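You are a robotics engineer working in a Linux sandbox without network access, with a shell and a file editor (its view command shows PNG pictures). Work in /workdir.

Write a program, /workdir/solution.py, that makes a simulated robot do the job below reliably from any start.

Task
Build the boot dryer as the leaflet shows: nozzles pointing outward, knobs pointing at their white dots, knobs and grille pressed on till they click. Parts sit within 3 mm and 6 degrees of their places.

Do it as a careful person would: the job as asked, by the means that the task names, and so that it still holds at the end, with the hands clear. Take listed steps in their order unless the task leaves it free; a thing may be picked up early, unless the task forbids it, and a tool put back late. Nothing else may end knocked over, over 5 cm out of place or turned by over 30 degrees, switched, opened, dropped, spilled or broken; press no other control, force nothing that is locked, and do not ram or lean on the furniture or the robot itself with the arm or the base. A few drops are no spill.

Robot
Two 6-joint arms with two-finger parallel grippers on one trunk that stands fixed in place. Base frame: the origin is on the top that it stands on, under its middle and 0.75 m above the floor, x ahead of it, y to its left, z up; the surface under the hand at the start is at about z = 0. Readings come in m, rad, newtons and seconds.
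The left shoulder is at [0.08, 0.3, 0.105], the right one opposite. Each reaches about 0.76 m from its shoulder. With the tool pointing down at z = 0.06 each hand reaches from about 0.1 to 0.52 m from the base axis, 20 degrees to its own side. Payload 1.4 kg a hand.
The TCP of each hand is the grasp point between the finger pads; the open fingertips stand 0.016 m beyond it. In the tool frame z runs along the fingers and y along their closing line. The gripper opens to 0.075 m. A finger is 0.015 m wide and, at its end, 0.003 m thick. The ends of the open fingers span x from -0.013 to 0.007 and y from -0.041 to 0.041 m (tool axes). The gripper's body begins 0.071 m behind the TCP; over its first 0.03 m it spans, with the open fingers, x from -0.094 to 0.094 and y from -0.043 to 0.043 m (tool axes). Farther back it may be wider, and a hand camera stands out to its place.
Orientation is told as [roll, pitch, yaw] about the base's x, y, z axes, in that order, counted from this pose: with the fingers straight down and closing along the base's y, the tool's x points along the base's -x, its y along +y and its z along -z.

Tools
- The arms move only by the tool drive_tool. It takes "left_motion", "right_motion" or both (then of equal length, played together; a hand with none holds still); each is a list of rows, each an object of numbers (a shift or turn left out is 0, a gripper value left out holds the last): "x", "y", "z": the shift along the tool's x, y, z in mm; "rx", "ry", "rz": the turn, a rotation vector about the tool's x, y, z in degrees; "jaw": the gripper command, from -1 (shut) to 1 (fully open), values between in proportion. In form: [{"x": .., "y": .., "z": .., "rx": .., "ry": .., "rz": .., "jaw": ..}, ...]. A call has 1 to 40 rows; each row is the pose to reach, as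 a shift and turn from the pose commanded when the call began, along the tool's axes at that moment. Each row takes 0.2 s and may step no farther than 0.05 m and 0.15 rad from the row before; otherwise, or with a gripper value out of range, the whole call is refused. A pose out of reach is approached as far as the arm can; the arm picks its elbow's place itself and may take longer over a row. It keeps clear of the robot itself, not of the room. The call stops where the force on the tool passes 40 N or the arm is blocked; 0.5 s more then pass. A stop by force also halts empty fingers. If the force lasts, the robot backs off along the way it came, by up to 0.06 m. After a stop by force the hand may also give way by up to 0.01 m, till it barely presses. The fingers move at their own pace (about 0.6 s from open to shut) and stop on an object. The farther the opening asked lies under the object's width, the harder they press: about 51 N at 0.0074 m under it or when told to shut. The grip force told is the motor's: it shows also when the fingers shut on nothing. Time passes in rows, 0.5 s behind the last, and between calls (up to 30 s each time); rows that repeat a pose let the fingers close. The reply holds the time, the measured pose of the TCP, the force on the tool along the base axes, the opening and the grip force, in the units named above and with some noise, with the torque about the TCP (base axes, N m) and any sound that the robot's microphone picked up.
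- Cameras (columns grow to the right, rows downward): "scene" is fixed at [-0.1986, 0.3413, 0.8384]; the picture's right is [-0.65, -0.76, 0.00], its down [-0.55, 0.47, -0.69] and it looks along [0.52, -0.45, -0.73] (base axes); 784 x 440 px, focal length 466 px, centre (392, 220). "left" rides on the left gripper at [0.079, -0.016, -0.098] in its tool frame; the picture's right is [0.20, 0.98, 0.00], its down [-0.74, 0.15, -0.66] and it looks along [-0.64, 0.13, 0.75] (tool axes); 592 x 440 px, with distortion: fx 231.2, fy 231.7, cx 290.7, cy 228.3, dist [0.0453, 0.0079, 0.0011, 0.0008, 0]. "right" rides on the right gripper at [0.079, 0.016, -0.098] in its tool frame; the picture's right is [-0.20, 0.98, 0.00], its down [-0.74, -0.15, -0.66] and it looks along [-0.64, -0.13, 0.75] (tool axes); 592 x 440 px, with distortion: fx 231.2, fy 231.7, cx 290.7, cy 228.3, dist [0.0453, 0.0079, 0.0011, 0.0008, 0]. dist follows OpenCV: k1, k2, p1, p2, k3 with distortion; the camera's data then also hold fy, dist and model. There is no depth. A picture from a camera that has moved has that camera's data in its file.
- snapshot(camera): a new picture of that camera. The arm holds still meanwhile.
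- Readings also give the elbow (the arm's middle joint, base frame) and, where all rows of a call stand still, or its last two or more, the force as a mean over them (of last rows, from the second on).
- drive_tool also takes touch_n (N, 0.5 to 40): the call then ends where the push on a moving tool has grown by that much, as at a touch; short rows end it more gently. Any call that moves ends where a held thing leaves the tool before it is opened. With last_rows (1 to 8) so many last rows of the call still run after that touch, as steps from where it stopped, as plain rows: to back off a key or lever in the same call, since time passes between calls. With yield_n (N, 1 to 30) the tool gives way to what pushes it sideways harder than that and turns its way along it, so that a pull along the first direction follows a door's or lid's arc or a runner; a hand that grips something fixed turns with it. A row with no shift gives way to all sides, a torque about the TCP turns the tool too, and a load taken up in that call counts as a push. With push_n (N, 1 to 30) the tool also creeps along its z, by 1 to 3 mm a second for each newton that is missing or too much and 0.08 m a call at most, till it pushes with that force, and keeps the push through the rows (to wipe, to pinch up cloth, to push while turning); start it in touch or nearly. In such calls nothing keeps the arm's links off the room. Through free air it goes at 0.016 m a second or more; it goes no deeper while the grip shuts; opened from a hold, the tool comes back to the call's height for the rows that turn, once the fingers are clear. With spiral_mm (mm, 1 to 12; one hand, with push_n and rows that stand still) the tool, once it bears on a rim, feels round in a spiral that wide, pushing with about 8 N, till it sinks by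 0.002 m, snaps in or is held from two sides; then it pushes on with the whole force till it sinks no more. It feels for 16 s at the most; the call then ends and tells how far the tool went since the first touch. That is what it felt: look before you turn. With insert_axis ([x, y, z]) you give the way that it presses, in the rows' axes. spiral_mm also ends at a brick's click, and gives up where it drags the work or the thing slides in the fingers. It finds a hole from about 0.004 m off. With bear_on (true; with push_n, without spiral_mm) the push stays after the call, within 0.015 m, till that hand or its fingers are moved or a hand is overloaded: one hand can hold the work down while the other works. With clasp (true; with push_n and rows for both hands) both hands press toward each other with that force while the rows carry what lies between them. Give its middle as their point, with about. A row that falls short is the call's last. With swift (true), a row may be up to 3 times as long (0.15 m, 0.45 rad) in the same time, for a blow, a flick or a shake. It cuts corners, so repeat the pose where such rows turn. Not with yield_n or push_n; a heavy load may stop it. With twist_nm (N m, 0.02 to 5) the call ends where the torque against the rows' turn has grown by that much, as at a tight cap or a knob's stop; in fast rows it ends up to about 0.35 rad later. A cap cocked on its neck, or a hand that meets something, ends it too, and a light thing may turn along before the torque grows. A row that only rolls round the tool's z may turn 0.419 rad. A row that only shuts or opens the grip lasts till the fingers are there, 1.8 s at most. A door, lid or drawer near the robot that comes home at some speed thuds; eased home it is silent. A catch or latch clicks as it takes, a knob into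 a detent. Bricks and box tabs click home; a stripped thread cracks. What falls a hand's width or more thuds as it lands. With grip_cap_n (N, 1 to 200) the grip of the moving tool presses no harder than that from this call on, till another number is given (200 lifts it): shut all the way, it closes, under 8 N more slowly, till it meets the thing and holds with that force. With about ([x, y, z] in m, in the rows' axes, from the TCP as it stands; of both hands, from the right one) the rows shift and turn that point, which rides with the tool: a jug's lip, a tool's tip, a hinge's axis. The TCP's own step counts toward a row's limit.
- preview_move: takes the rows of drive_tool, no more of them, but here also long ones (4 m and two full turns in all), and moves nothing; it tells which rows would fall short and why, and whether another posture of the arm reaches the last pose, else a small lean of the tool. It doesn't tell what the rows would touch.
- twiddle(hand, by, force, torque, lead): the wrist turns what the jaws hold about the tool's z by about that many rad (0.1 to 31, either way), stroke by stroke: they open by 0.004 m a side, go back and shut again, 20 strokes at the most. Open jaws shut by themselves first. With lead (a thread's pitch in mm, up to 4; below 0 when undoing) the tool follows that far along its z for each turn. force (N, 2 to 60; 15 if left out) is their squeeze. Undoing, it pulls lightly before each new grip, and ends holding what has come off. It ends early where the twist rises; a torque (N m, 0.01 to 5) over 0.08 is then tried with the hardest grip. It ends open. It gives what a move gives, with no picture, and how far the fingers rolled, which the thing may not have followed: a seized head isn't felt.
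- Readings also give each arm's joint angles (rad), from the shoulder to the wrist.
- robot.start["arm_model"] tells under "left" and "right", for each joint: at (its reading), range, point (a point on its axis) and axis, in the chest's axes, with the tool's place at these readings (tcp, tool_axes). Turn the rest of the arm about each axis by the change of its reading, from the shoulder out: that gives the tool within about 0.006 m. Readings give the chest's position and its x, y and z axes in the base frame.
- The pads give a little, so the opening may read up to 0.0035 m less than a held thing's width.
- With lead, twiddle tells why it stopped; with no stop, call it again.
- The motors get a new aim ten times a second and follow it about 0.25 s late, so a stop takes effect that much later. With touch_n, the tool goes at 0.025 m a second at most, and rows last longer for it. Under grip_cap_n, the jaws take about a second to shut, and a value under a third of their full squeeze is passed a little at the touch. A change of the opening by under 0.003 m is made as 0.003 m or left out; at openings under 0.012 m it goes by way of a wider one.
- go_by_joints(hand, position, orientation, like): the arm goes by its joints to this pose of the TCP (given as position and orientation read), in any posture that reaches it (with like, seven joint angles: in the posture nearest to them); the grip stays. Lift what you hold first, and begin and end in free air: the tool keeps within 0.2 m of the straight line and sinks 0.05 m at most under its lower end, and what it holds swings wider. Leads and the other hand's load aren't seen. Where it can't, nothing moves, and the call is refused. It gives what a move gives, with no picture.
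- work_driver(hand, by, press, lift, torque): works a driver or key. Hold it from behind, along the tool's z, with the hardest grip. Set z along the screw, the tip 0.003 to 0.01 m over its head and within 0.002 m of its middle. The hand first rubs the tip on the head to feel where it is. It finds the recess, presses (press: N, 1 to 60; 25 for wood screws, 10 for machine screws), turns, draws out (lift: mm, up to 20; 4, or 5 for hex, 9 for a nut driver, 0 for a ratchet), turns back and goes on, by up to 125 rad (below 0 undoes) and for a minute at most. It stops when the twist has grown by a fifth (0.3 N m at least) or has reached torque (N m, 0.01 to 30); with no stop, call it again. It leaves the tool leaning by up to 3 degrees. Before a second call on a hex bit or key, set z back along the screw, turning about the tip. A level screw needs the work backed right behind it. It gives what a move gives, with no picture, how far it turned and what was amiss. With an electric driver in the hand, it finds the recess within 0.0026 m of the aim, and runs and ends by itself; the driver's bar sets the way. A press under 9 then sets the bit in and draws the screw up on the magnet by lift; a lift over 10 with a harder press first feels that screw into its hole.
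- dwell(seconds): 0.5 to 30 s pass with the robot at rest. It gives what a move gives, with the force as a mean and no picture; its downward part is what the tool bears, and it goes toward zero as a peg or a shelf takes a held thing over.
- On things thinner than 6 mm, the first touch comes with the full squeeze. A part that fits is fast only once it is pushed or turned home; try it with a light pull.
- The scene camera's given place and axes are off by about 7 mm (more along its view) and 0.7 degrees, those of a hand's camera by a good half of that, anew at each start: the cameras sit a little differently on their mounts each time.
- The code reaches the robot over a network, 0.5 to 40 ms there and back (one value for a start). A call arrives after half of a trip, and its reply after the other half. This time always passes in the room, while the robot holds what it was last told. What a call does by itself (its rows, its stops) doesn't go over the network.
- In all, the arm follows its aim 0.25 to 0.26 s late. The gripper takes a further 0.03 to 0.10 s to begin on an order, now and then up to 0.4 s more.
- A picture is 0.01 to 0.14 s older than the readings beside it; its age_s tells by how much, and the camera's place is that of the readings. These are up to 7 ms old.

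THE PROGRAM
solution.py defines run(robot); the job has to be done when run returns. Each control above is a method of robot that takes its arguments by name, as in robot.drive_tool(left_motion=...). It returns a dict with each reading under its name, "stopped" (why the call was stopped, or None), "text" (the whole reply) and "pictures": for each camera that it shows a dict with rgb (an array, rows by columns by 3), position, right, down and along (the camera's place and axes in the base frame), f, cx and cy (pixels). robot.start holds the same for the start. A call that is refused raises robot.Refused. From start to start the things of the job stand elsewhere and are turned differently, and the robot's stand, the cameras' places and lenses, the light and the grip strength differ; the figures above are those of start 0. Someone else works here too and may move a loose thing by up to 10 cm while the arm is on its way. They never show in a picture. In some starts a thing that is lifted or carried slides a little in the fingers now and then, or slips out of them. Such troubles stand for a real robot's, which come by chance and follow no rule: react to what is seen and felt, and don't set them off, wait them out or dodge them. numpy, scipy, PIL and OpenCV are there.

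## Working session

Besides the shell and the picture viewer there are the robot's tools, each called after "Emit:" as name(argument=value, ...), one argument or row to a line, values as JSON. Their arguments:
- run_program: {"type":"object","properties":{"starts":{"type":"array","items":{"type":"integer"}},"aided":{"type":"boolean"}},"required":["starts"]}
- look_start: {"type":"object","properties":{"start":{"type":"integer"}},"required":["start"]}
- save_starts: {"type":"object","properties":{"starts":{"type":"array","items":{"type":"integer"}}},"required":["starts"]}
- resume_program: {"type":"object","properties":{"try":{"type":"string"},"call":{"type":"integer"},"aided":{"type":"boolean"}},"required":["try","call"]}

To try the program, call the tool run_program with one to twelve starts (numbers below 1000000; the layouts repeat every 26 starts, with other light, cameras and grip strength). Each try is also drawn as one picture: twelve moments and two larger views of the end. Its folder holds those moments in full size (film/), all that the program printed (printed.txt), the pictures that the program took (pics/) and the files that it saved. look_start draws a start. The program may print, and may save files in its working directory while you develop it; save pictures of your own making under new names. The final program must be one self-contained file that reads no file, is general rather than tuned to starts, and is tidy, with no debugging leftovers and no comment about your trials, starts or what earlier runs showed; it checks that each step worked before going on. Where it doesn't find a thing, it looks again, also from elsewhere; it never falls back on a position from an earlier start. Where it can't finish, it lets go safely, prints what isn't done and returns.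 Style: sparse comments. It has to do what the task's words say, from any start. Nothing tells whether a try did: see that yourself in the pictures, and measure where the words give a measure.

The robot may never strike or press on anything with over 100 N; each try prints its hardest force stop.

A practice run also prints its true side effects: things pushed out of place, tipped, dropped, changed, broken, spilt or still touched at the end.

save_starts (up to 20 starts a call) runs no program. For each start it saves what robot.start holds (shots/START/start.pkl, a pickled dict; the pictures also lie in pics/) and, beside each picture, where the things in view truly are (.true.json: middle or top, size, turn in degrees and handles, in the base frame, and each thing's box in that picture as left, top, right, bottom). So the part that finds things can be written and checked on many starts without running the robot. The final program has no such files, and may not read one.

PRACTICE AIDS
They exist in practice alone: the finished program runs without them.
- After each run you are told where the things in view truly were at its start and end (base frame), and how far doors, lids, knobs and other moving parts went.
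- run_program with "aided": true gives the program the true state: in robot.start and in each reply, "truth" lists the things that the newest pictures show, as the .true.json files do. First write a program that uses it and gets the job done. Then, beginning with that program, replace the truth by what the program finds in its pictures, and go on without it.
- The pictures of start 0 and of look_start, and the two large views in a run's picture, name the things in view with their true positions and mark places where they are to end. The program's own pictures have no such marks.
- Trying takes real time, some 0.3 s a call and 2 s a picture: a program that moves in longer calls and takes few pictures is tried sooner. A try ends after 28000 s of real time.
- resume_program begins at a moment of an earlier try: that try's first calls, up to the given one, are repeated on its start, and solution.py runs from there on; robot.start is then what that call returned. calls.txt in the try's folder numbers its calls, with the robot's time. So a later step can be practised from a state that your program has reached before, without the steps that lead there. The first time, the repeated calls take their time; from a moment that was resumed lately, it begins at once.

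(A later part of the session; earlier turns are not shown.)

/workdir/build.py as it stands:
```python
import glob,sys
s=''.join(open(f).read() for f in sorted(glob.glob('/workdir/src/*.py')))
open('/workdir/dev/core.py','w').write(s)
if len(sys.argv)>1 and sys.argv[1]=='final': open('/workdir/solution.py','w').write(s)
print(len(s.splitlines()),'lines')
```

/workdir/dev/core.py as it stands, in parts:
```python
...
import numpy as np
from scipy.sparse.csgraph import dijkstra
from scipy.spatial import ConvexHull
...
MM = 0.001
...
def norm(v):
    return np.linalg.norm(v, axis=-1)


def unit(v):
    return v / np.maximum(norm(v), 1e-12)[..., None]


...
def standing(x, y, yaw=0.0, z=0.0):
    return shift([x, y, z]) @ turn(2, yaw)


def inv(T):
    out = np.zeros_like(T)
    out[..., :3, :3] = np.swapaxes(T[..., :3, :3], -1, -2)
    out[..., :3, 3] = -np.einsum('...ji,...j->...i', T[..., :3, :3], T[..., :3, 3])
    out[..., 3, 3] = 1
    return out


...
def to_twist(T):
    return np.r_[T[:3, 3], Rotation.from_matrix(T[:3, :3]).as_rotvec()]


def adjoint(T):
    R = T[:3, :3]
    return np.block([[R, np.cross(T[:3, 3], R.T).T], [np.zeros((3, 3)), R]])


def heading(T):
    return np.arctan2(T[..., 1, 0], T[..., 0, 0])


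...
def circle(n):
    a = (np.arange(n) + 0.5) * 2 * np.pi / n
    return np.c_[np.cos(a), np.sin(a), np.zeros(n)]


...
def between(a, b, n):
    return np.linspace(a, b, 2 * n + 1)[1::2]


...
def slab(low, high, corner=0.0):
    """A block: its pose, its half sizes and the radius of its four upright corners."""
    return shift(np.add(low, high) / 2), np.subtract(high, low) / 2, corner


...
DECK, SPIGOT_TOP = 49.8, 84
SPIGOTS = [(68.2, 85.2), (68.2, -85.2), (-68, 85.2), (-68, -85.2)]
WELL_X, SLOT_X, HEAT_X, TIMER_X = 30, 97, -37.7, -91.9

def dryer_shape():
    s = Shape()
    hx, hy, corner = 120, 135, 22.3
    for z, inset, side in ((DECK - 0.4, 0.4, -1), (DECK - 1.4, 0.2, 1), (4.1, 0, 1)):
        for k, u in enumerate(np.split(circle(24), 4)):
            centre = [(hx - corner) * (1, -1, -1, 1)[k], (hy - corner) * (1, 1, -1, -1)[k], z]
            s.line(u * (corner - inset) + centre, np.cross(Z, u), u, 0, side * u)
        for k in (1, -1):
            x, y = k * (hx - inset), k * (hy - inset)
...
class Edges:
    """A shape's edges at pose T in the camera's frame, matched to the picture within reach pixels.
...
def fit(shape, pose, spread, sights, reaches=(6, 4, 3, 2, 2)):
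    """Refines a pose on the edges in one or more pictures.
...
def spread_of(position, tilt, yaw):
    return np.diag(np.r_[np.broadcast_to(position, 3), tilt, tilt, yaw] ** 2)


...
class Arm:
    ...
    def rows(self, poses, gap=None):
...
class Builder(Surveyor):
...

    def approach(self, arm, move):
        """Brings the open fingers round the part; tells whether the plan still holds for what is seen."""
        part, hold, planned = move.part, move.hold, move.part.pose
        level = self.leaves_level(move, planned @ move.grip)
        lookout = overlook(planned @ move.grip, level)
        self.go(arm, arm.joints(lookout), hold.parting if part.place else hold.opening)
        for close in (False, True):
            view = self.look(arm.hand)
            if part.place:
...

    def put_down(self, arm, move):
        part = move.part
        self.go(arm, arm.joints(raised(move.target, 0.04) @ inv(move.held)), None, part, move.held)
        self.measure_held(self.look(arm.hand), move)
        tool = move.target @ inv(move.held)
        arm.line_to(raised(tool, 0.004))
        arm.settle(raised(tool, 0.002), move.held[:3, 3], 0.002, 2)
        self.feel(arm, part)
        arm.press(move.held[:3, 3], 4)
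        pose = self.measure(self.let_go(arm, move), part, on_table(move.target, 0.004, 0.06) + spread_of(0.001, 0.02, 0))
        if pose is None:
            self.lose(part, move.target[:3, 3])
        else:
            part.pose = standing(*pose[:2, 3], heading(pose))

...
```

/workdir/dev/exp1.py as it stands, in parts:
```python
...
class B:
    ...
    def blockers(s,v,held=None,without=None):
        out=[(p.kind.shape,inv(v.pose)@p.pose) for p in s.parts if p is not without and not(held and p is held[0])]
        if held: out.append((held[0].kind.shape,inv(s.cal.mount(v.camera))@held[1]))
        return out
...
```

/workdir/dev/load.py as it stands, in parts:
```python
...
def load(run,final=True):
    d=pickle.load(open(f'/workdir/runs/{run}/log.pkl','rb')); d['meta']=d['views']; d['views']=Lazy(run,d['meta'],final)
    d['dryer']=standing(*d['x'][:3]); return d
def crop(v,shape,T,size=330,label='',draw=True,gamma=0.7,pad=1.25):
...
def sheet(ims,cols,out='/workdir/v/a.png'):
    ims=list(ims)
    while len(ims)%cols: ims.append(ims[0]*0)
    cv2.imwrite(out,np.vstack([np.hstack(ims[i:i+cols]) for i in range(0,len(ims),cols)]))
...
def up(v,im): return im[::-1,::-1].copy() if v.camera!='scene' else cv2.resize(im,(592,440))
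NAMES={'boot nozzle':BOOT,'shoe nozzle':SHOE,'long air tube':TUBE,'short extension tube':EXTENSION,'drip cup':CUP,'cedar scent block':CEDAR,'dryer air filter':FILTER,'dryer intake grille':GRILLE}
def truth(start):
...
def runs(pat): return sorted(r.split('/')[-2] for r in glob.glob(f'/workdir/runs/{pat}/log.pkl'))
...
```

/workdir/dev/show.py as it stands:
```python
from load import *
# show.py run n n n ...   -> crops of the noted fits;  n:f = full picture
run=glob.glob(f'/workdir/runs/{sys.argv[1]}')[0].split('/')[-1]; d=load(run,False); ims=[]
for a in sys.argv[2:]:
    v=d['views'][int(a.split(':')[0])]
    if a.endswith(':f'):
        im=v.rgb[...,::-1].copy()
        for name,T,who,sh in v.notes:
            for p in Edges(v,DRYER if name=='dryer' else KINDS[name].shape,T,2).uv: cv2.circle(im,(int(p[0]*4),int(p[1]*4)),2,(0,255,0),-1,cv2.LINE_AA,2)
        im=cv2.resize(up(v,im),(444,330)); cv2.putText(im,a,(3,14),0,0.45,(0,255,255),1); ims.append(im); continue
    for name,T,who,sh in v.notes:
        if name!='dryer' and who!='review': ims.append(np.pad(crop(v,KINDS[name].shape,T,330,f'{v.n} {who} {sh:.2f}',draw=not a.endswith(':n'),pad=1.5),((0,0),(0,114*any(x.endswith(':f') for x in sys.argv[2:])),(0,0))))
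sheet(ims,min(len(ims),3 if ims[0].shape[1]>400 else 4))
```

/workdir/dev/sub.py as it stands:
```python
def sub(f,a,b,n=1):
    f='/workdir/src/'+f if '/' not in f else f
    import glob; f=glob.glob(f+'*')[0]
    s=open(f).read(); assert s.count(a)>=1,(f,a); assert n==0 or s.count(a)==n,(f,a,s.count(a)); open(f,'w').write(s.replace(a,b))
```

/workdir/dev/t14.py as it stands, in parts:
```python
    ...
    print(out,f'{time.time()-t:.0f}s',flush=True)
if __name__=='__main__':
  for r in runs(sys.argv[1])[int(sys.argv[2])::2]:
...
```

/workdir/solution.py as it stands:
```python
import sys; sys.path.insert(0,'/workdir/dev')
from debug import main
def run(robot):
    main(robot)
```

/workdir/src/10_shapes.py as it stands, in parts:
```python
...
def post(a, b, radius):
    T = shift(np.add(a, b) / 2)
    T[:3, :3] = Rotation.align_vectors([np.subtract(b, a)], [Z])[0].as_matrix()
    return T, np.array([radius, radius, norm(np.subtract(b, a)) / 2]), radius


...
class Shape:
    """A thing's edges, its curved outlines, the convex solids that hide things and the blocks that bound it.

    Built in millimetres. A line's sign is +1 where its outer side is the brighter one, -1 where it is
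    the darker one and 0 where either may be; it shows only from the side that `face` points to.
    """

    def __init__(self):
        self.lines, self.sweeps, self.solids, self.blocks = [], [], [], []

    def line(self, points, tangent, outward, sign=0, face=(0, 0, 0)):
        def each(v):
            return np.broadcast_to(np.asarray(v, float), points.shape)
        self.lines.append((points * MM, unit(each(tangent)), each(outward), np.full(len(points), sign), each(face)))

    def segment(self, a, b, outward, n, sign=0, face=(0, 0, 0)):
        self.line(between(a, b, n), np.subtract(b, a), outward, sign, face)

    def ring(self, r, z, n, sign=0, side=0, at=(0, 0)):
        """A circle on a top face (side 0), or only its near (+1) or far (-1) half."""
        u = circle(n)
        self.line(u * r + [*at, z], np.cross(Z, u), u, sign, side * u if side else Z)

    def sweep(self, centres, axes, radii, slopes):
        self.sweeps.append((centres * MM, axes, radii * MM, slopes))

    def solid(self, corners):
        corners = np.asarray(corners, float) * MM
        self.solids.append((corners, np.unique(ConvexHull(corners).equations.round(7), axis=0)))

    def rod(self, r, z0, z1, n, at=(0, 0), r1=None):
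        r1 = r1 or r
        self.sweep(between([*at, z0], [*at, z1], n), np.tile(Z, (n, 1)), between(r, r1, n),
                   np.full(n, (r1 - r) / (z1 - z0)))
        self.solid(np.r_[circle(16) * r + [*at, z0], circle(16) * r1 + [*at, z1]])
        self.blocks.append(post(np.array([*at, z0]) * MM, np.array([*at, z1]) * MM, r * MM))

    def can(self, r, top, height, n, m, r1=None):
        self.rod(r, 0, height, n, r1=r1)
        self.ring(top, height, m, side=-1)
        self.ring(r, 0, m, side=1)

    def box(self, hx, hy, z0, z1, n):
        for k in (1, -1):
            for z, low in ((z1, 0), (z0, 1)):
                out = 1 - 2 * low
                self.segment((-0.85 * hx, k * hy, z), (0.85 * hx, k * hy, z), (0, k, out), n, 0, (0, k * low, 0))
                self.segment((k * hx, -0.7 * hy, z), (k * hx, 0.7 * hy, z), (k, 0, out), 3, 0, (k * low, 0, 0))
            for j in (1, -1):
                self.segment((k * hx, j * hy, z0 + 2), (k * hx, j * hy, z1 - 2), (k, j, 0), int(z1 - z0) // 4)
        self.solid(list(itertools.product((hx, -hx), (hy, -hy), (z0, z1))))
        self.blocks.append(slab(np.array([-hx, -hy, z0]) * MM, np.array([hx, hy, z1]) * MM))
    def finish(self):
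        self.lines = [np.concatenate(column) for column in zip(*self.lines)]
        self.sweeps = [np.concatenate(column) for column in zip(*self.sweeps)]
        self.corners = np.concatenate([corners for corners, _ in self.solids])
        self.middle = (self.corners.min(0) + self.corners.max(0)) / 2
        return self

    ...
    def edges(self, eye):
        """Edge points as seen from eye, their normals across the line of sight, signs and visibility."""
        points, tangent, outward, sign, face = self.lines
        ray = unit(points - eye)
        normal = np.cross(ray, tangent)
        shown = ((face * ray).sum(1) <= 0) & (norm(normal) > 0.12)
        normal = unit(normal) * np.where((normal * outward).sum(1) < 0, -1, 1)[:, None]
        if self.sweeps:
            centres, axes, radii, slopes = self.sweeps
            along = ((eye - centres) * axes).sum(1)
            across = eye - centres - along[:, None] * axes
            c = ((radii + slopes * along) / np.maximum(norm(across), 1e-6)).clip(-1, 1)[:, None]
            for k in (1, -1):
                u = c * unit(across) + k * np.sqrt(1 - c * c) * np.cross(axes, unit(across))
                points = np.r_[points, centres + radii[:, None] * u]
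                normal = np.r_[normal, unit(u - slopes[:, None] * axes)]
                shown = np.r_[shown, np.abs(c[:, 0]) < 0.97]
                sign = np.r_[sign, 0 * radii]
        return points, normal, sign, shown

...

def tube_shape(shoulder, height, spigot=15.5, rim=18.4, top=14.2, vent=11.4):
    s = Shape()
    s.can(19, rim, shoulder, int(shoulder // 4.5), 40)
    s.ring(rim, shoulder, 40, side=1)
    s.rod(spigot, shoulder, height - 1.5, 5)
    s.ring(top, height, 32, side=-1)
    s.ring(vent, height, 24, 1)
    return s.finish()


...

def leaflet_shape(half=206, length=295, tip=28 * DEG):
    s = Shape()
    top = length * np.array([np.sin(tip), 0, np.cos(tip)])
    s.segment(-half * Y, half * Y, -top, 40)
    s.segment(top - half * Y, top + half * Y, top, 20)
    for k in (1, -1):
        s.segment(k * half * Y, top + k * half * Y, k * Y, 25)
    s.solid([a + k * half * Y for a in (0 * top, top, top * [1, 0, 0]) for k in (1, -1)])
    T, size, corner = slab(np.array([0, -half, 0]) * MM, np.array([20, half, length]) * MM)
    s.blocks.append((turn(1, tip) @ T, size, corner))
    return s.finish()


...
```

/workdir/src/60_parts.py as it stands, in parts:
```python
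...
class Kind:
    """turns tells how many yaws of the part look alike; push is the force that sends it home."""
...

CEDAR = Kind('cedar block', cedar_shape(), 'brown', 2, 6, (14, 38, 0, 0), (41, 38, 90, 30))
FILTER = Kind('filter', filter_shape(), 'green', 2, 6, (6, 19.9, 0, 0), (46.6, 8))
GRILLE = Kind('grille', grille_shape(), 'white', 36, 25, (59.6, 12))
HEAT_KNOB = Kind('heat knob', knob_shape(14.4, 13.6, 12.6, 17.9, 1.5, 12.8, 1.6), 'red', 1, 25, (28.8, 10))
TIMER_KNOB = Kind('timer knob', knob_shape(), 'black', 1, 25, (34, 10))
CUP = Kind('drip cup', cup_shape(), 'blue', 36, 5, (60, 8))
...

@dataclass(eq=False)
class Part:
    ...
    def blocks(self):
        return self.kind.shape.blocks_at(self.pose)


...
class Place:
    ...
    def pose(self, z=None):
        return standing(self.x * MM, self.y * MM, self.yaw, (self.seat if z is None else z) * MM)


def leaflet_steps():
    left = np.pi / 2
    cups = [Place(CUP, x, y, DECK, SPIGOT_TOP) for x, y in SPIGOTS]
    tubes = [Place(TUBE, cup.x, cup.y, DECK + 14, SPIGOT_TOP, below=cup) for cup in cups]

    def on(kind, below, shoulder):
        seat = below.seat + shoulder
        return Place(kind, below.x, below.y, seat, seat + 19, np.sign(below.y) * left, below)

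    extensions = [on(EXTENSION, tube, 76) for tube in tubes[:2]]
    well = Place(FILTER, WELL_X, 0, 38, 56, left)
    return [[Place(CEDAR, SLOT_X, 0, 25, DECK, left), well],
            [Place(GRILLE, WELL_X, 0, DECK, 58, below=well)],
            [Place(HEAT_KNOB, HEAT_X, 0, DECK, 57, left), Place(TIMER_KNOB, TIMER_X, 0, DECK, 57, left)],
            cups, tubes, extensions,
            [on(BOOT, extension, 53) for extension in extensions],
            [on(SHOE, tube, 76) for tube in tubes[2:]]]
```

```bash
cd /workdir/dev; python3 show.py 016_start1 34:n 36:n 29:n 32:n 49:n 44:n 76:n 97:n; cp ../v/a.png ../v/b.png; python3 show.py 016_start5 209:n 214:n 212:n 217:n 185:n 192:n 207:n 188:n
```

```text
(no output)
```

View /workdir/v/b.png

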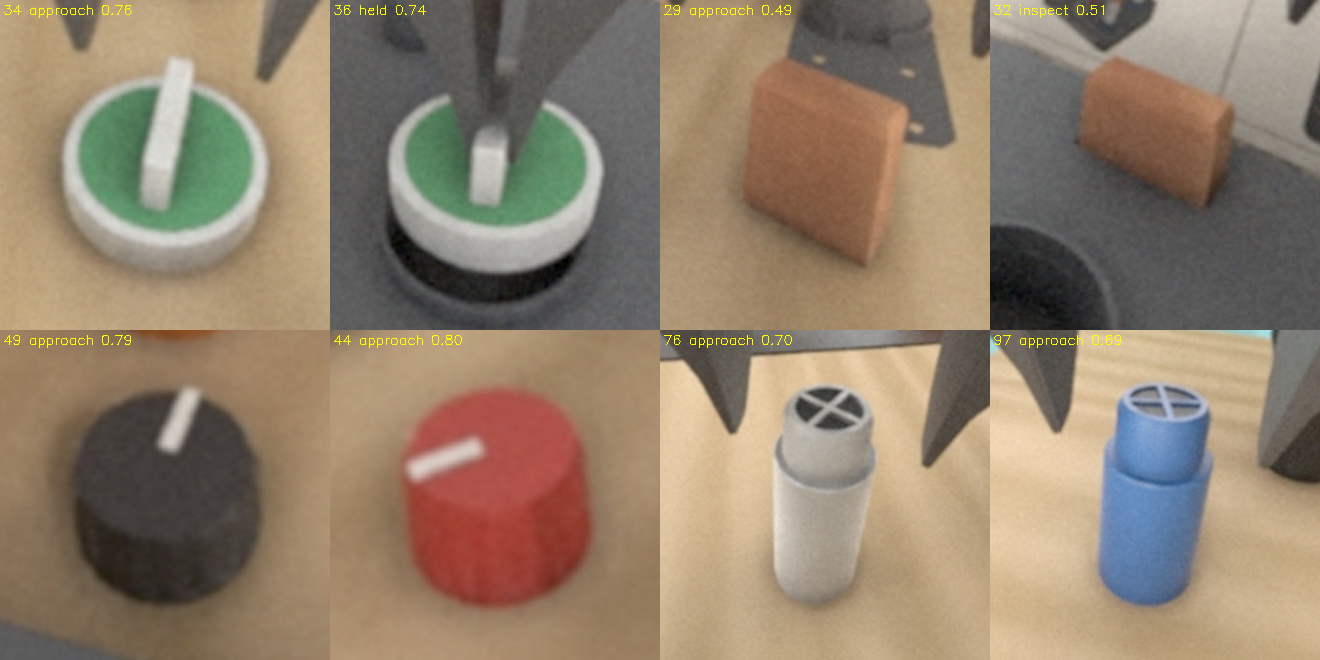

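View /workdir/v/a.png

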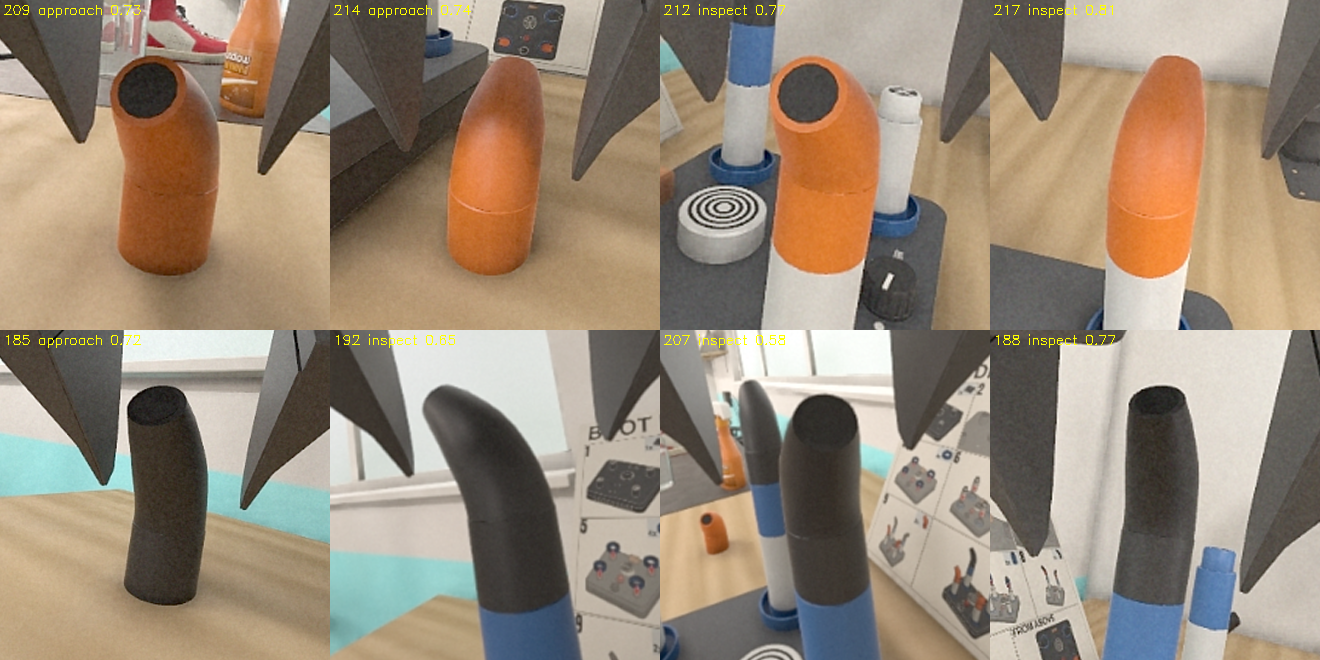

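```bash
cd /workdir/dev; cat > x.py <<'E'
from sub import sub
sub('10',"""    the darker one and 0 where either may be; it shows only from the side that `face` points to.
""","""    the darker one and 0 where either may be; it shows only from the side that `face` points to.
    A line with a fillet is a rounded right-angled corner.
""")
sub('10',"""    def line(self, points, tangent, outward, sign=0, face=(0, 0, 0)):
        def each(v):
            return np.broadcast_to(np.asarray(v, float), points.shape)
        self.lines.append((points * MM, unit(each(tangent)), each(outward), np.full(len(points), sign), each(face)))

    def segment(self, a, b, outward, n, sign=0, face=(0, 0, 0)):
        self.line(between(a, b, n), np.subtract(b, a), outward, sign, face)
""","""    def line(self, points, tangent, outward, sign=0, face=(0, 0, 0), fillet=0):
        tangent, outward, face = (np.broadcast_to(np.array(v, float), points.shape) for v in (tangent, outward, face))
        sign, fillet = np.full((2, len(points)), [[sign], [fillet * MM]])
        self.lines.append((points * MM, unit(tangent), unit(outward), sign, face, fillet))

    def segment(self, a, b, outward, n, sign=0, face=(0, 0, 0), fillet=0):
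        self.line(between(a, b, n), np.subtract(b, a), outward, sign, face, fillet)

    def rim(self, r, z, up, n, fillet):
        \"\"\"The rounded upper (up is +1) or lower (-1) end of an upright rod.\"\"\"
        u = circle(n)
        self.line(u * r + z * Z, np.cross(Z, u), u + up * Z, fillet=fillet)
""")
sub('10',"""    def can(self, r, top, height, n, m, r1=None):
        self.rod(r, 0, height, n, r1=r1)
        self.ring(top, height, m, side=-1)
        self.ring(r, 0, m, side=1)

    def box(self, hx, hy, z0, z1, n):
        for k in (1, -1):
            for z, low in ((z1, 0), (z0, 1)):
                out = 1 - 2 * low
                self.segment((-0.85 * hx, k * hy, z), (0.85 * hx, k * hy, z), (0, k, out), n, 0, (0, k * low, 0))
                self.segment((k * hx, -0.7 * hy, z), (k * hx, 0.7 * hy, z), (k, 0, out), 3, 0, (k * low, 0, 0))
            for j in (1, -1):
                self.segment((k * hx, j * hy, z0 + 2), (k * hx, j * hy, z1 - 2), (k, j, 0), int(z1 - z0) // 4)
""","""    def can(self, r, height, top, foot, n, m, r1=None):
        \"\"\"A rod from the ground up, with fillets at its top and its foot.\"\"\"
        self.rod(r, 0, height, n, r1=r1)
        self.rim(r1 or r, height, 1, m, top)
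        self.rim(r, 0, -1, m, foot)

    def box(self, hx, hy, z0, z1, fillet, n):
        for k, j in itertools.product((1, -1), repeat=2):
            z = z1 if j > 0 else z0
            self.segment((2 - hx, k * hy, z), (hx - 2, k * hy, z), (0, k, j), n, fillet=fillet)
            self.segment((k * hx, 2 - hy, z), (k * hx, hy - 2, z), (k, 0, j), n // 3, fillet=fillet)
            self.segment((k * hx, j * hy, z0 + 2), (k * hx, j * hy, z1 - 2), (k, j, 0), n, fillet=fillet)
""")
sub('10',"""        points, tangent, outward, sign, face = self.lines
""","""        points, tangent, outward, sign, face, fillet = self.lines
""")
sub('10',"""        if self.sweeps:
            centres""","""        points = points + fillet[:, None] * (normal - np.sqrt(2) * outward)
        shown &= (fillet == 0) | ((normal * outward).sum(1) > 0.68)
        if self.sweeps:
            centres""")
s=open('/workdir/src/10_shapes.py').read()
a=s.index('def tube_shape'); b=s.index('def leaflet_shape')
s=s[:a]+'''def tube_shape(shoulder, spigot=15.5, ledge=0.8, foot=0.8, top=1.5, vent=11.4):
    s = Shape()
    height = shoulder + 20
    s.can(19, shoulder, ledge, foot, int(shoulder // 4.5), 40)
    s.ring(19 - 0.4 * ledge, shoulder, 40, side=1)
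    s.rod(spigot, shoulder, height - 1.5, 5)
    s.rim(spigot, height, 1, 32, top)
    s.ring(vent, height, 24, 1)
    return s.finish()


def cup_shape(wall=12.5, top=0.5, foot=0.8, inner=27.7, hub=20.3, hole=15.8):
    s = Shape()
    s.can(30, wall, top, foot, 4, 56)
    s.ring(inner, wall, 48, 1)
    s.ring(hub, 14, 40, -1)
    s.ring(hole, 14, 40, 1)
    s.solid(np.r_[circle(16) * hub, circle(16) * hub + 14 * Z])
    return s.finish()


def grille_shape(r=29.8, height=21.4, top=1.2, foot=0.5, first=24.2, pitch=5.55, width=2.5):
    s = Shape()
    s.can(r, height, top, foot, 6, 56)
    for k in range(3):
        s.ring(first - k * pitch, height, 24, 1)
        s.ring(first - k * pitch - width, height, 24, -1)
    return s.finish()


def filter_shape(r=23.8, disc=12.2, top=1.2, foot=1.2, green=20.6, level=12.5, hx=15.7, hy=3.0, fin=1.0):
    s = Shape()
    s.can(r, disc, top, foot, 3, 48)
    s.ring(green, level, 40, 1)
    s.box(hx, hy, level, 28, fin, 6)
    return s.finish()


def cedar_shape(hx=20, hy=7, height=45, fillet=1.5):
    s = Shape()
    s.box(hx, hy, 0, height, fillet, 15)
    return s.finish()


def knob_shape(r=16.9, r1=16.2, top=1.5, foot=0.4, height=17.9, start=1.6, end=15.3, half=1.75, level=18.2):
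    s = Shape()
    s.can(r, height, top, foot, 6, 32, r1)
    for k in (1, -1):
        s.segment((start + 1, k * half, level), (end - 1, k * half, level), k * Y, 8, -1, Z)
    s.segment((start, -0.5, level), (start, 0.5, level), -X, 1, -1, Z)
    return s.finish()


def nozzle_shape(spine, radii, mouth, collar=32, foot=0.5):
    """A collar and a spout that follows a cubic Bezier curve; spine holds x and z of its last three points."""
    s = Shape()
    s.rod(19, 0, collar, 8)
    s.rim(19, 0, -1, 40, foot)
    curve = BPoly(np.c_[np.insert([(0, collar), *spine], 1, 0, 1), radii][:, None], [0, 1])

    def stations(t):
        value, speed = curve(t), curve(t, 1)
        return value[:, :3], unit(speed[:, :3]), value[:, 3], speed[:, 3] / norm(speed[:, :3])

    s.sweep(*stations(between(0, 1, 18)))
    centres, axes, radii, _ = stations(np.linspace(0, 1, 5))
    spokes = [circle(24) @ [np.cross(Y, axis), Y, axis] for axis in axes]
    rings = [centre + r * u for centre, r, u in zip(centres, radii, spokes)]
    for k in range(4):
        s.solid(np.r_[rings[k], rings[k + 1]])
        s.blocks.append(post(centres[k] * MM, centres[k + 1] * MM, radii[k:k + 2].mean() * MM))
    out, tangent = spokes[-1], np.cross(axes[-1], spokes[-1])
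    s.line(rings[-1], tangent, out + axes[-1], fillet=0.1)
    s.line(centres[-1] + mouth * out, tangent, out, 1, axes[-1])
    return s.finish()


'''+s[b:]
open('/workdir/src/10_shapes.py','w').write(s)
sub('00',"from scipy.sparse","from scipy.interpolate import BPoly\nfrom scipy.sparse")
s=open('/workdir/src/60_parts.py').read()
a=s.index('CEDAR = Kind'); b=s.index('@dataclass')
s=s[:a]+'''BOOT_SHAPE = nozzle_shape([(1, 51), (14, 67.3), (40.1, 85.6)], [18.5, 18, 16, 11.6], 9)
SHOE_SHAPE = nozzle_shape([(3.3, 45.2), (14.8, 57.9), (34.3, 70.1)], [18.5, 19, 17, 11.5], 8.8)

CEDAR = Kind('cedar block', cedar_shape(), 'brown', 2, 6, (14, 38, 0, 0), (40, 38, 90, 30))
FILTER = Kind('filter', filter_shape(), 'green', 2, 6, (6, 21.5, 0, 0), (47.6, 8))
GRILLE = Kind('grille', grille_shape(), 'white', 36, 25, (59.6, 12))
HEAT_KNOB = Kind('heat knob', knob_shape(14.4, 13.6, 1.5, 0.4, 17.9, 1.5, 12.8, 1.6), 'red', 1, 25, (28.8, 10))
TIMER_KNOB = Kind('timer knob', knob_shape(), 'black', 1, 25, (34, 10))
CUP = Kind('drip cup', cup_shape(), 'blue', 36, 5, (60, 8))
TUBE = Kind('air tube', tube_shape(75), 'white', 36, 6, (38, 50))
EXTENSION = Kind('extension', tube_shape(52), 'blue', 36, 6, (38, 32))
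BOOT = Kind('boot nozzle', BOOT_SHAPE, 'black', 1, 4, (38, 22), swivels=True)
SHOE = Kind('shoe nozzle', SHOE_SHAPE, 'orange', 1, 4, (38, 22), (38, 12), swivels=True)


'''+s[b:]
open('/workdir/src/60_parts.py','w').write(s)
sub('60',"seat + 19","seat + 20"); sub('60',"tube, 76","tube, 75",2); sub('60',"extension, 53","extension, 52"); sub('60',"SLOT_X, 0, 25,","SLOT_X, 0, 28.5,")
E
python3 x.py; cd ..; python3 build.py; cd dev
cat > ba3.py <<'E'
from load import *
np.set_printoptions(precision=2)
def gather(pat,name,n,whos=('approach','held','put_down','inspect'),least=0.4):
    out=[]
    for r in runs(pat):
        d=load(r,False)
        for i,e in enumerate(d['meta']):
            for nm,T,who,sh in e['notes']:
                if nm==name and who in whos and sh>least: out.append((d,i,T,who))
    rng=np.random.default_rng(0); D=[]
    for k in rng.permutation(len(out))[:n]:
        d,i,T,who=out[k]; v=d['views'][i]; v.rgb=None if 0 else v.rgb; P=v.pose@T; S=spread_of(.004,.02,.05); v.who=who
        if who in('approach','put_down') and P[2,3]<0.01: T=inv(v.pose)@standing(*P[:2,3],heading(P)); S=spread_of([.004,.004,.0012],.004,.05); v.who='table'
        D.append((v,T,S))
    return D
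def ba(maker,p,data,free,its=6,sd=1.5,blockers=lambda v:()):
    p=np.array(p,float); p0=p.copy(); Ts=[T for _,T,_ in data]; free=list(free)
    for it in range(its):
        sh=maker(*p); ds=[maker(*(p+0.05*np.eye(len(p))[k])) for k in free]
        A=np.eye(len(free))/sd**2; b=(p0-p)[free]/sd**2; shares=[]; reach=(3,3,2,2,2,2,2,2,2,2)[it]
        for n,(v,T0,S) in enumerate(data):
            f=fit(sh,T0 if it<2 else Ts[n],S,[(v,np.eye(4),blockers(v))],(6,4,3,2) if it<2 else (3,2)); T=Ts[n]=f.pose; shares.append(f.share)
            if f.share<0.3: continue
            e=Edges(v,sh,T,reach,blockers(v)); eye=inv(T)[:3,3]; P,N,_,_=sh.edges(eye); P,N=P[e.index],N[e.index]; scale=norm(e.rows[:,:3])
            Jp=np.array([((d.edges(eye)[0][e.index]-P)*N).sum(1)*scale/0.05 for d in ds]).T
            Jx=e.rows@adjoint(T); w=e.weight/(1+(e.offset/(0.5*reach))**2)**2
            Hx=Jx.T@(Jx*w[:,None])+np.linalg.inv(S); Hpx=Jp.T@(Jx*w[:,None]); K=Hpx@np.linalg.inv(Hx)
            A+=Jp.T@(Jp*w[:,None])-K@Hpx.T; b+=Jp.T@(w*e.offset)-K@(Jx.T@(w*e.offset)-np.linalg.inv(S)@to_twist(inv(T0)@T))
        if it==0: first=np.mean(shares)
        p[free]+=np.linalg.solve(A,b)
    zs=[(v.pose@fit(sh,T,spread_of(.01,.02,.05),[(v,np.eye(4),())],(3,2,2)).pose)[2,3]*1000 for (v,_,_),T in zip(data,Ts) if v.who=='table']
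    print(maker.__name__,len(data),np.round(p,2).tolist(),'share',round(first,2),np.mean(shares).round(2),'sd',np.sqrt(np.diag(np.linalg.inv(A))).round(2).tolist(),'free z',np.round(np.mean(zs),2) if zs else '',np.round(np.std(zs),2) if zs else '',flush=True)
    return p,Ts
def boot(*p): return nozzle_shape(np.reshape(p[:6],(3,2)),p[6:10],p[10],p[11],p[12])
def dflt(f): return list(f.__defaults__)
if __name__=='__main__':
    ims=[]
    J={'cedar block':(cedar_shape,dflt(cedar_shape),[0,1,3]),'filter':(filter_shape,dflt(filter_shape),range(9)),'grille':(grille_shape,dflt(grille_shape),range(7)),
       'heat knob':(knob_shape,[14.4,13.6,1.5,.4,17.9,1.5,12.8,1.6,18.2],[0,1,2,3,4,5,7,8]),'timer knob':(knob_shape,dflt(knob_shape),[0,1,2,3,4,5,7,8]),
       'drip cup':(cup_shape,dflt(cup_shape),range(6)),'air tube':(tube_shape,[75]+dflt(tube_shape),range(1,6)),'extension':(tube_shape,[52]+dflt(tube_shape),range(1,6)),
       'boot nozzle':(boot,[1,51,14,67.3,40.1,85.6,18.5,18,16,11.6,9,32,.5],[0,2,3,4,5,6,7,8,9,10,12]),'shoe nozzle':(boot,[3.3,45.2,14.8,57.9,34.3,70.1,18.5,19,17,11.5,8.8,32,.5],[0,2,3,4,5,6,7,8,9,10,12])}
    for name,(maker,p,free) in J.items():
        if len(sys.argv)>2 and name.split()[0] not in sys.argv[2:]: continue
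        D=gather(sys.argv[1],name,70,('approach','held','put_down') if name in('filter','cedar block') else ('approach','held','put_down','inspect'))
        p,Ts=ba(maker,p,D,free,sd=3 if 'nozzle' in name else 1)
        ims+=[crop(v,maker(*p),T,200) for (v,_,_),T in list(zip(D,Ts))[:7]]
    sheet(ims,7)
E
time python3 ba3.py '016*'
```

```text
2083 lines
cedar_shape 70 [20.27, 7.05, 45.0, 2.18] share 0.66 0.68 sd [0.03, 0.04, 0.17] free z -0.48 1.63
filter_shape 31 [23.93, 12.41, 0.38, 2.78, 20.8, 12.18, 16.06, 3.03, 1.06] share 0.74 0.86 sd [0.07, 0.4, 0.54, 0.33, 0.05, 0.21, 0.31, 0.07, 0.6] free z 0.08 0.92
grille_shape 15 [29.87, 21.61, 2.46, 0.37, 24.15, 5.51, 2.54] share 0.89 0.92 sd [0.12, 0.46, 0.16, 0.7, 0.1, 0.03, 0.03] free z -0.16 0.55
knob_shape 18 [14.29, 13.2, 2.31, 0.11, 18.42, 1.53, 12.8, 1.73, 18.05] share 0.78 0.8 sd [0.1, 0.12, 0.65, 0.69, 0.5, 0.18, 0.06, 0.39] free z -0.31 0.58
knob_shape 26 [16.89, 16.11, 3.01, 0.28, 18.58, 1.7, 15.3, 1.76, 18.31] share 0.71 0.72 sd [0.1, 0.11, 0.72, 0.69, 0.54, 0.17, 0.04, 0.41] free z -0.07 0.71
cup_shape 69 [12.91, -0.04, 1.39, 27.69, 20.16, 15.82] share 0.74 0.77 sd [0.03, 0.09, 0.1, 0.03, 0.02, 0.02] free z 0.17 0.78
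tube_shape 66 [75.0, 15.43, 2.07, 0.38, 3.69, 11.48] share 0.7 0.76 sd [0.03, 0.09, 0.18, 0.1, 0.03] free z -0.08 1.28
tube_shape 33 [52.0, 15.48, 0.93, -1.28, 3.92, 11.69] share 0.66 0.74 sd [0.05, 0.13, 0.21, 0.16, 0.05] free z -1.27 1.03
boot 70 [3.21, 51.0, 12.35, 64.58, 41.04, 86.63, 18.59, 17.69, 19.93, 11.28, 8.99, 32.0, -0.59] share 0.54 0.67 sd [0.42, 1.04, 0.88, 0.19, 0.16, 0.08, 0.19, 0.25, 0.04, 0.05, 0.26] free z -1.29 1.16
boot 70 [3.61, 45.2, 10.17, 54.23, 34.04, 69.66, 18.57, 17.41, 19.96, 11.34, 8.91, 32.0, -0.91] share 0.74 0.8 sd [0.45, 1.03, 0.75, 0.22, 0.18, 0.09, 0.21, 0.28, 0.07, 0.09, 0.29] free z -0.78 1.06
real	0m31.461s
user	0m30.592s
sys	0m0.796s
```

View /workdir/v/a.png

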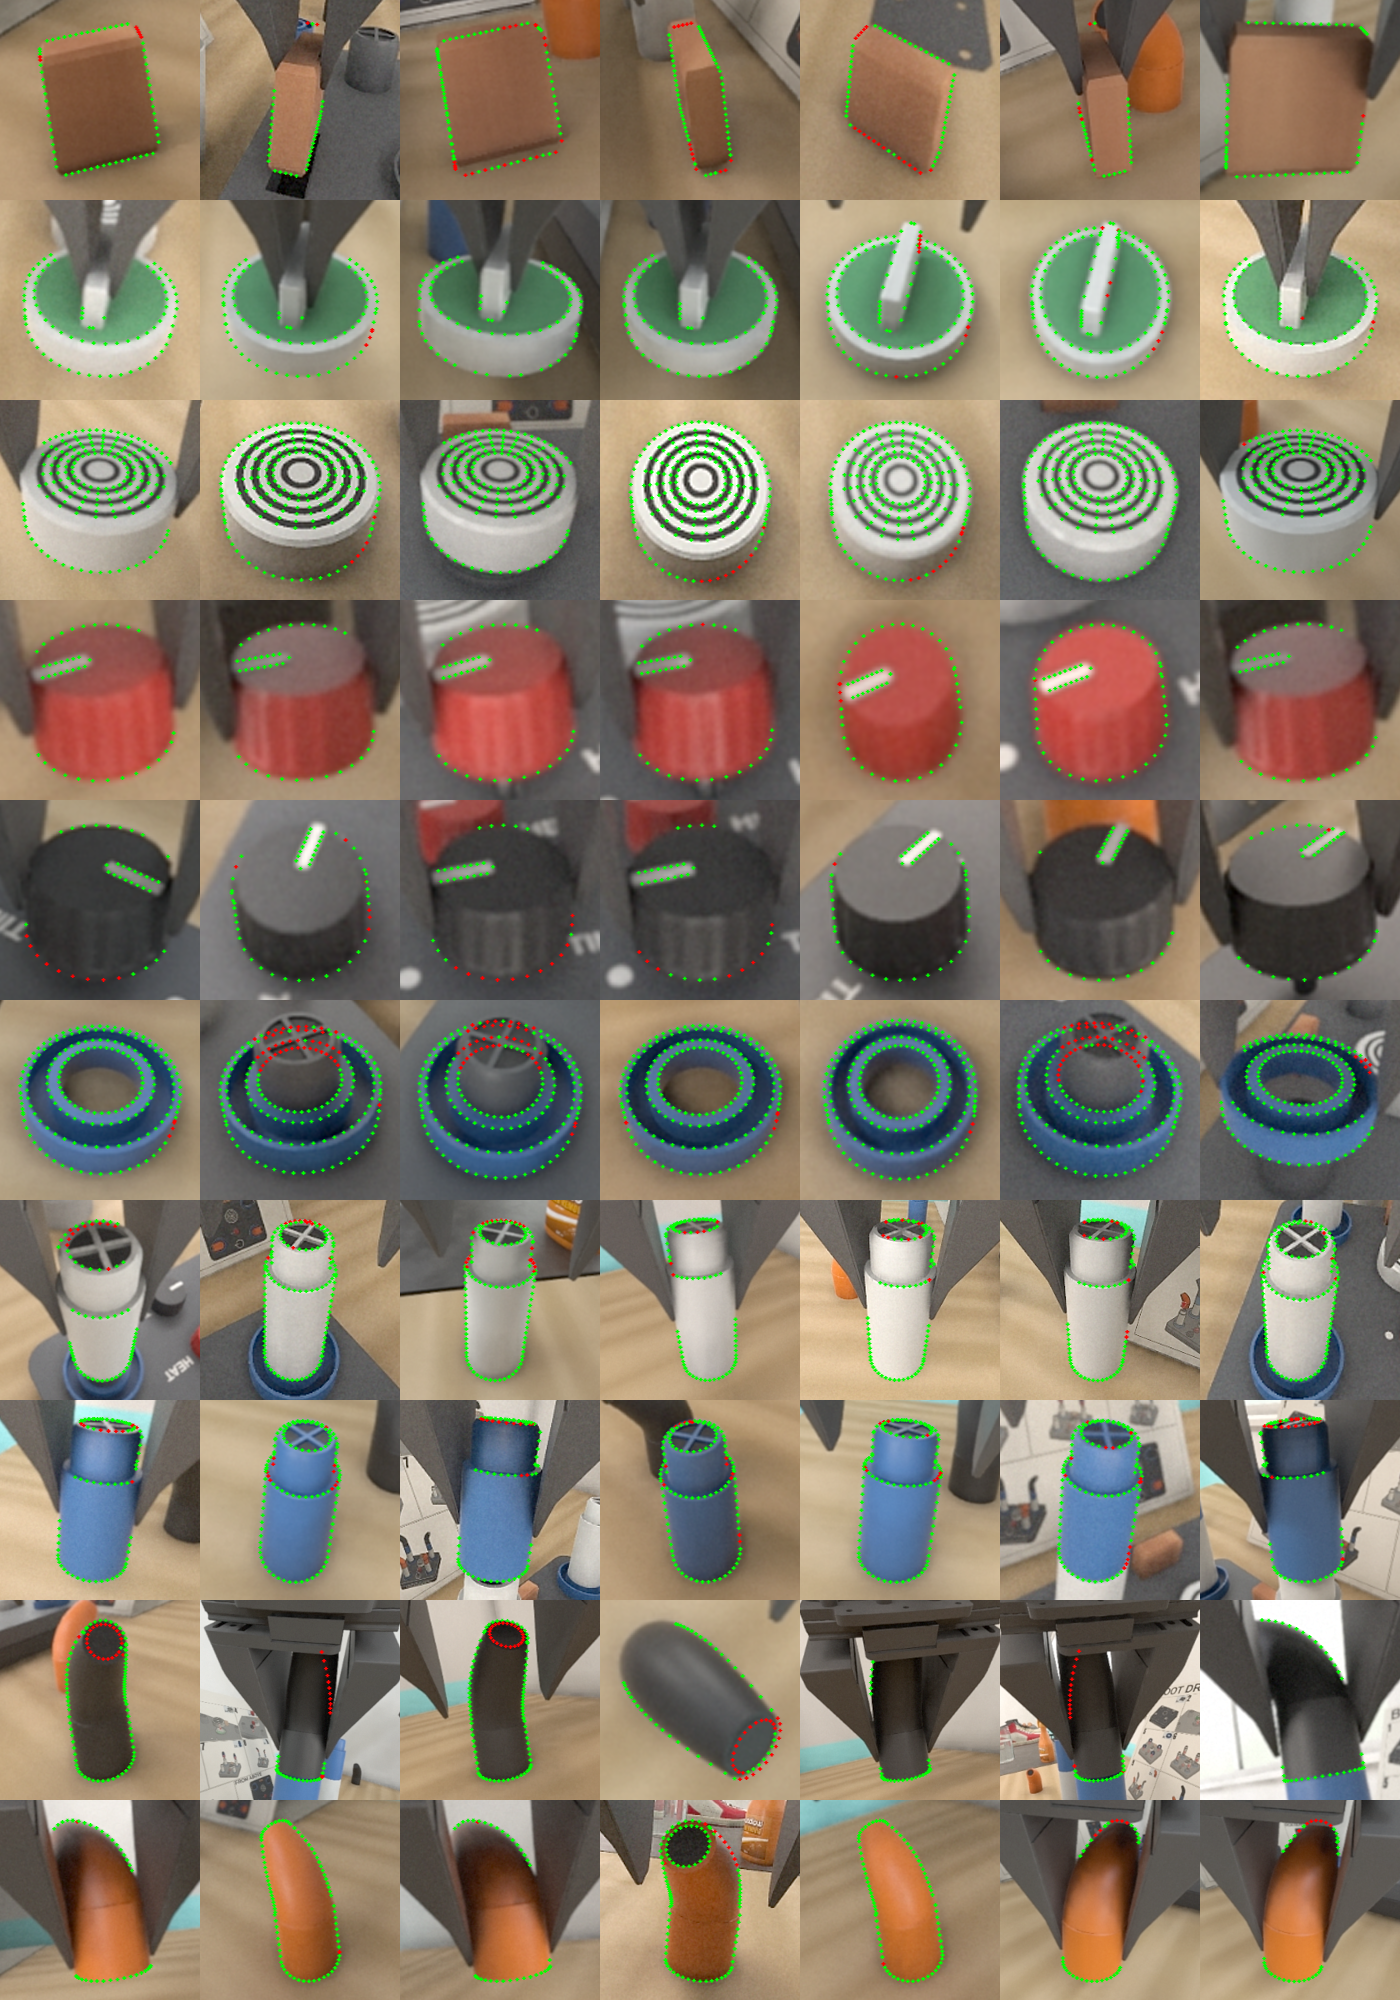

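```bash
cd /workdir/dev; cat > x.py <<'E'
from sub import sub
sub('10',"""    def box(self, hx, hy, z0, z1, fillet, n):
        for k, j in itertools.product((1, -1), repeat=2):
            z = z1 if j > 0 else z0
""","""    def box(self, hx, hy, z0, z1, top, foot, side, n):
        for k, (j, z, fillet) in itertools.product((1, -1), ((1, z1, top), (-1, z0, foot))):
""")
sub('10',"(k, j, 0), n, fillet=fillet)","(k, j, 0), n, fillet=side)")
sub('10',"s.box(hx, hy, level, 28, fin, 6)","s.box(hx, hy, level, 28, fin, 0.1, fin, 6)")
sub('10',"""def cedar_shape(hx=20, hy=7, height=45, fillet=1.5):
    s = Shape()
    s.box(hx, hy, 0, height, fillet, 15)""","""def cedar_shape(hx=20, hy=7, height=45, top=3, foot=1, side=1.5):
    s = Shape()
    s.box(hx, hy, 0, height, top, foot, side, 15)""")
sub('10',"""def tube_shape(shoulder, spigot=15.5, ledge=0.8, foot=0.8, top=1.5, vent=11.4):
    s = Shape()
    height = shoulder + 20
    s.can(19, shoulder, ledge, foot, int(shoulder // 4.5), 40)
    s.ring(19 - 0.4 * ledge, shoulder, 40, side=1)""","""def tube_shape(height, length=19.5, r=19, spigot=15.45, ledge=1.5, foot=0.3, top=3.7, vent=11.55, step=18.4):
    s = Shape()
    shoulder = height - length
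    s.can(r, shoulder, ledge, foot, int(height // 6), 40)
    s.ring(step, shoulder, 40, side=1)""")
sub('60',"tube_shape(75)","tube_shape(95)"); sub('60',"tube_shape(52)","tube_shape(72)")
sub('10',"def nozzle_shape(spine, radii, mouth, collar=32, foot=0.5):","def nozzle_shape(spine, radii, mouth, collar=32, foot=0.3, r=19):")
sub('10',"""    s.rod(19, 0, collar, 8)
    s.rim(19, 0, -1, 40, foot)""","""    s.rod(r, 0, collar, 8)
    s.rim(r, 0, -1, 40, foot)""")
s=open('/workdir/src/10_shapes.py').read()
a=s.index('def dryer_shape'); b=s.index('def tube_shape')
s=s[:a]+'''def dryer_shape(r=15.35, top=3.7, vent=11.66, bar=1.43, well=23.62, lip=56.15, wall=27.15, sx=7.05, sy=20.6, edge=1.4):
    s = Shape()
    hx, hy, corner = 120, 135, 22.3
    for z, inset, side in ((DECK - 0.4, 0.4, -1), (DECK - edge, 0.2, 1), (4.1, 0, 1)):
        for k, u in enumerate(np.split(circle(24), 4)):
            centre = [(hx - corner) * (1, -1, -1, 1)[k], (hy - corner) * (1, 1, -1, -1)[k], z]
            s.line(u * (corner - inset) + centre, np.cross(Z, u), u, 0, side * u)
        for k in (1, -1):
            x, y = k * (hx - inset), k * (hy - inset)
            s.segment((x, corner - hy, z), (x, hy - corner, z), k * X, 30, 0, side * k * X)
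            s.segment((corner - hx, y, z), (hx - corner, y, z), k * Y, 26, 0, side * k * Y)
    rim = circle(16) * corner + np.sign(circle(16)) * [hx - corner, hy - corner, 0]
    s.solid(np.r_[rim + 4.1 * Z, rim + (DECK - 0.4) * Z])
    s.blocks.append(slab(np.array([-hx, -hy, 0]) * MM, np.array([hx, hy, DECK]) * MM, corner * MM))
    s.blocks.append(post(WELL_X * MM * X, np.array([WELL_X, 0, 56]) * MM, 27 * MM))
    for x, y in SPIGOTS:
        s.rod(r, DECK, SPIGOT_TOP - 1.5, 8, (x, y))
        s.ring(r, DECK, 24, side=1, at=(x, y))
        s.ring(vent, SPIGOT_TOP, 24, 1, at=(x, y))
        for a, b in itertools.product((X, -X), (Y, -Y)):
            for out, run in ((a, b), (b, a)):
                start = np.array([x, y, SPIGOT_TOP]) + bar * out
                s.segment(start + 3 * run, start + 10 * run, out, 2, -1, Z)
    s.ring(well, lip, 48, 1, at=(WELL_X, 0))
    s.ring(wall, DECK, 40, side=1, at=(WELL_X, 0))
    for k in (1, -1):
        s.segment((SLOT_X + k * sx, -18, DECK), (SLOT_X + k * sx, 18, DECK), k * X, 10, 1, Z)
        s.segment((SLOT_X - 5, k * sy, DECK), (SLOT_X + 5, k * sy, DECK), k * Y, 4, 1, Z)
    for x in (HEAT_X, TIMER_X):
        s.ring(3.04, DECK, 16, -1, at=(x, 23))
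        s.ring(2.6, 57, 8, -1, at=(x, 0))
    return s.finish()


'''+s[b:]
open('/workdir/src/10_shapes.py','w').write(s)
sub('/workdir/dev/ba3.py',"p[10],p[11],p[12])","*p[10:])")
sub('/workdir/dev/ba3.py',"dflt(cedar_shape),[0,1,3]","dflt(cedar_shape),range(6)")
sub('/workdir/dev/ba3.py',"[75]+dflt(tube_shape),range(1,6)","[95]+dflt(tube_shape),range(0,9)")
sub('/workdir/dev/ba3.py',"[52]+dflt(tube_shape),range(1,6)","[72]+dflt(tube_shape),range(0,9)")
sub('/workdir/dev/ba3.py',"[1,51,14,67.3,40.1,85.6,18.5,18,16,11.6,9,32,.5],[0,2,3,4,5,6,7,8,9,10,12]","[3.2,51,12.4,64.6,41,86.6,18.6,17.7,19.9,11.3,9,32,.3,19],[0,2,3,4,5,6,7,8,9,10,13]")
sub('/workdir/dev/ba3.py',"[3.3,45.2,14.8,57.9,34.3,70.1,18.5,19,17,11.5,8.8,32,.5],[0,2,3,4,5,6,7,8,9,10,12]","[3.6,45.2,10.2,54.2,34,69.7,18.6,17.4,20,11.3,8.9,32,.3,19],[0,2,3,4,5,6,7,8,9,10,13]")
sub('/workdir/dev/ba3.py',"name,70,","name,110,"); sub('/workdir/dev/ba3.py',"its=6","its=9"); sub('/workdir/dev/ba3.py',"[.004,.004,.0012]","[.004,.004,.0007]")
E
python3 x.py; cd ..; python3 build.py; cd dev; python3 ba3.py '016*' cedar air extension boot shoe
cat > ba4.py <<'E'
from ba3 import *
D=[]
for r in runs('016*'):
    d=load(r,False)
    for i,e in enumerate(d['meta'][:45]):
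        for nm,T,who,sh in e['notes']:
            if nm=='dryer' and sh>0.5 and e['camera']!='scene':
                v=d['views'][i]; v.who='sight'; v.bl=[(KINDS[n].shape,t) for n,t,_,_ in e['notes'] if n!='dryer']; D.append((v,T,spread_of(.003,.01,.01)))
import core
def maker(*p):
    core.WELL_X,core.SLOT_X=p[-2:]
    return dryer_shape(*p[:-2])
p,Ts=ba(maker,dflt(dryer_shape)+[30,97],D,[0,2,3,4,5,6,7,8,9,10,11],sd=1,blockers=lambda v:v.bl)
E
python3 ba4.py
```

```text
2082 lines
cedar_shape 110 [20.03, 6.81, 44.98, 2.74, 0.95, -0.62] share 0.66 0.69 sd [0.06, 0.05, 0.12, 0.36, 0.43, 0.35] free z 0.13 1.75
tube_shape 66 [94.36, 19.97, 19.11, 15.51, 0.92, -0.77, 3.48, 11.51, 18.15] share 0.76 0.77 sd [0.18, 0.08, 0.04, 0.04, 0.18, 0.47, 0.11, 0.04, 0.07] free z 0.01 1.13
tube_shape 33 [71.77, 19.67, 18.77, 15.37, 1.35, -1.0, 3.98, 11.61, 18.74] share 0.72 0.74 sd [0.21, 0.11, 0.05, 0.06, 0.24, 0.5, 0.16, 0.06, 0.1] free z -0.17 1.03
boot 74 [3.37, 51.0, 11.11, 63.48, 40.01, 86.04, 18.4, 17.36, 19.92, 11.28, 8.94, 32.0, 0.3, 18.69] share 0.66 0.69 sd [0.38, 0.94, 0.8, 0.17, 0.13, 0.08, 0.17, 0.22, 0.04, 0.05, 0.04] free z -0.27 1.02
boot 90 [3.53, 45.2, 9.3, 53.37, 34.41, 69.71, 18.5, 17.04, 20.19, 11.25, 8.79, 32.0, 0.3, 18.75] share 0.78 0.8 sd [0.39, 0.91, 0.65, 0.17, 0.12, 0.07, 0.18, 0.24, 0.06, 0.07, 0.03] free z -0.2 1.12
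maker 84 [15.31, 3.7, 11.65, 1.18, 24.25, 55.84, 26.87, 7.45, 20.77, 1.03, 30.19, 96.91] share 0.62 0.64 sd [0.02, 0.02, 0.02, 0.02, 0.03, 0.04, 0.05, 0.08, 0.06, 0.03, 0.05] free z  
```

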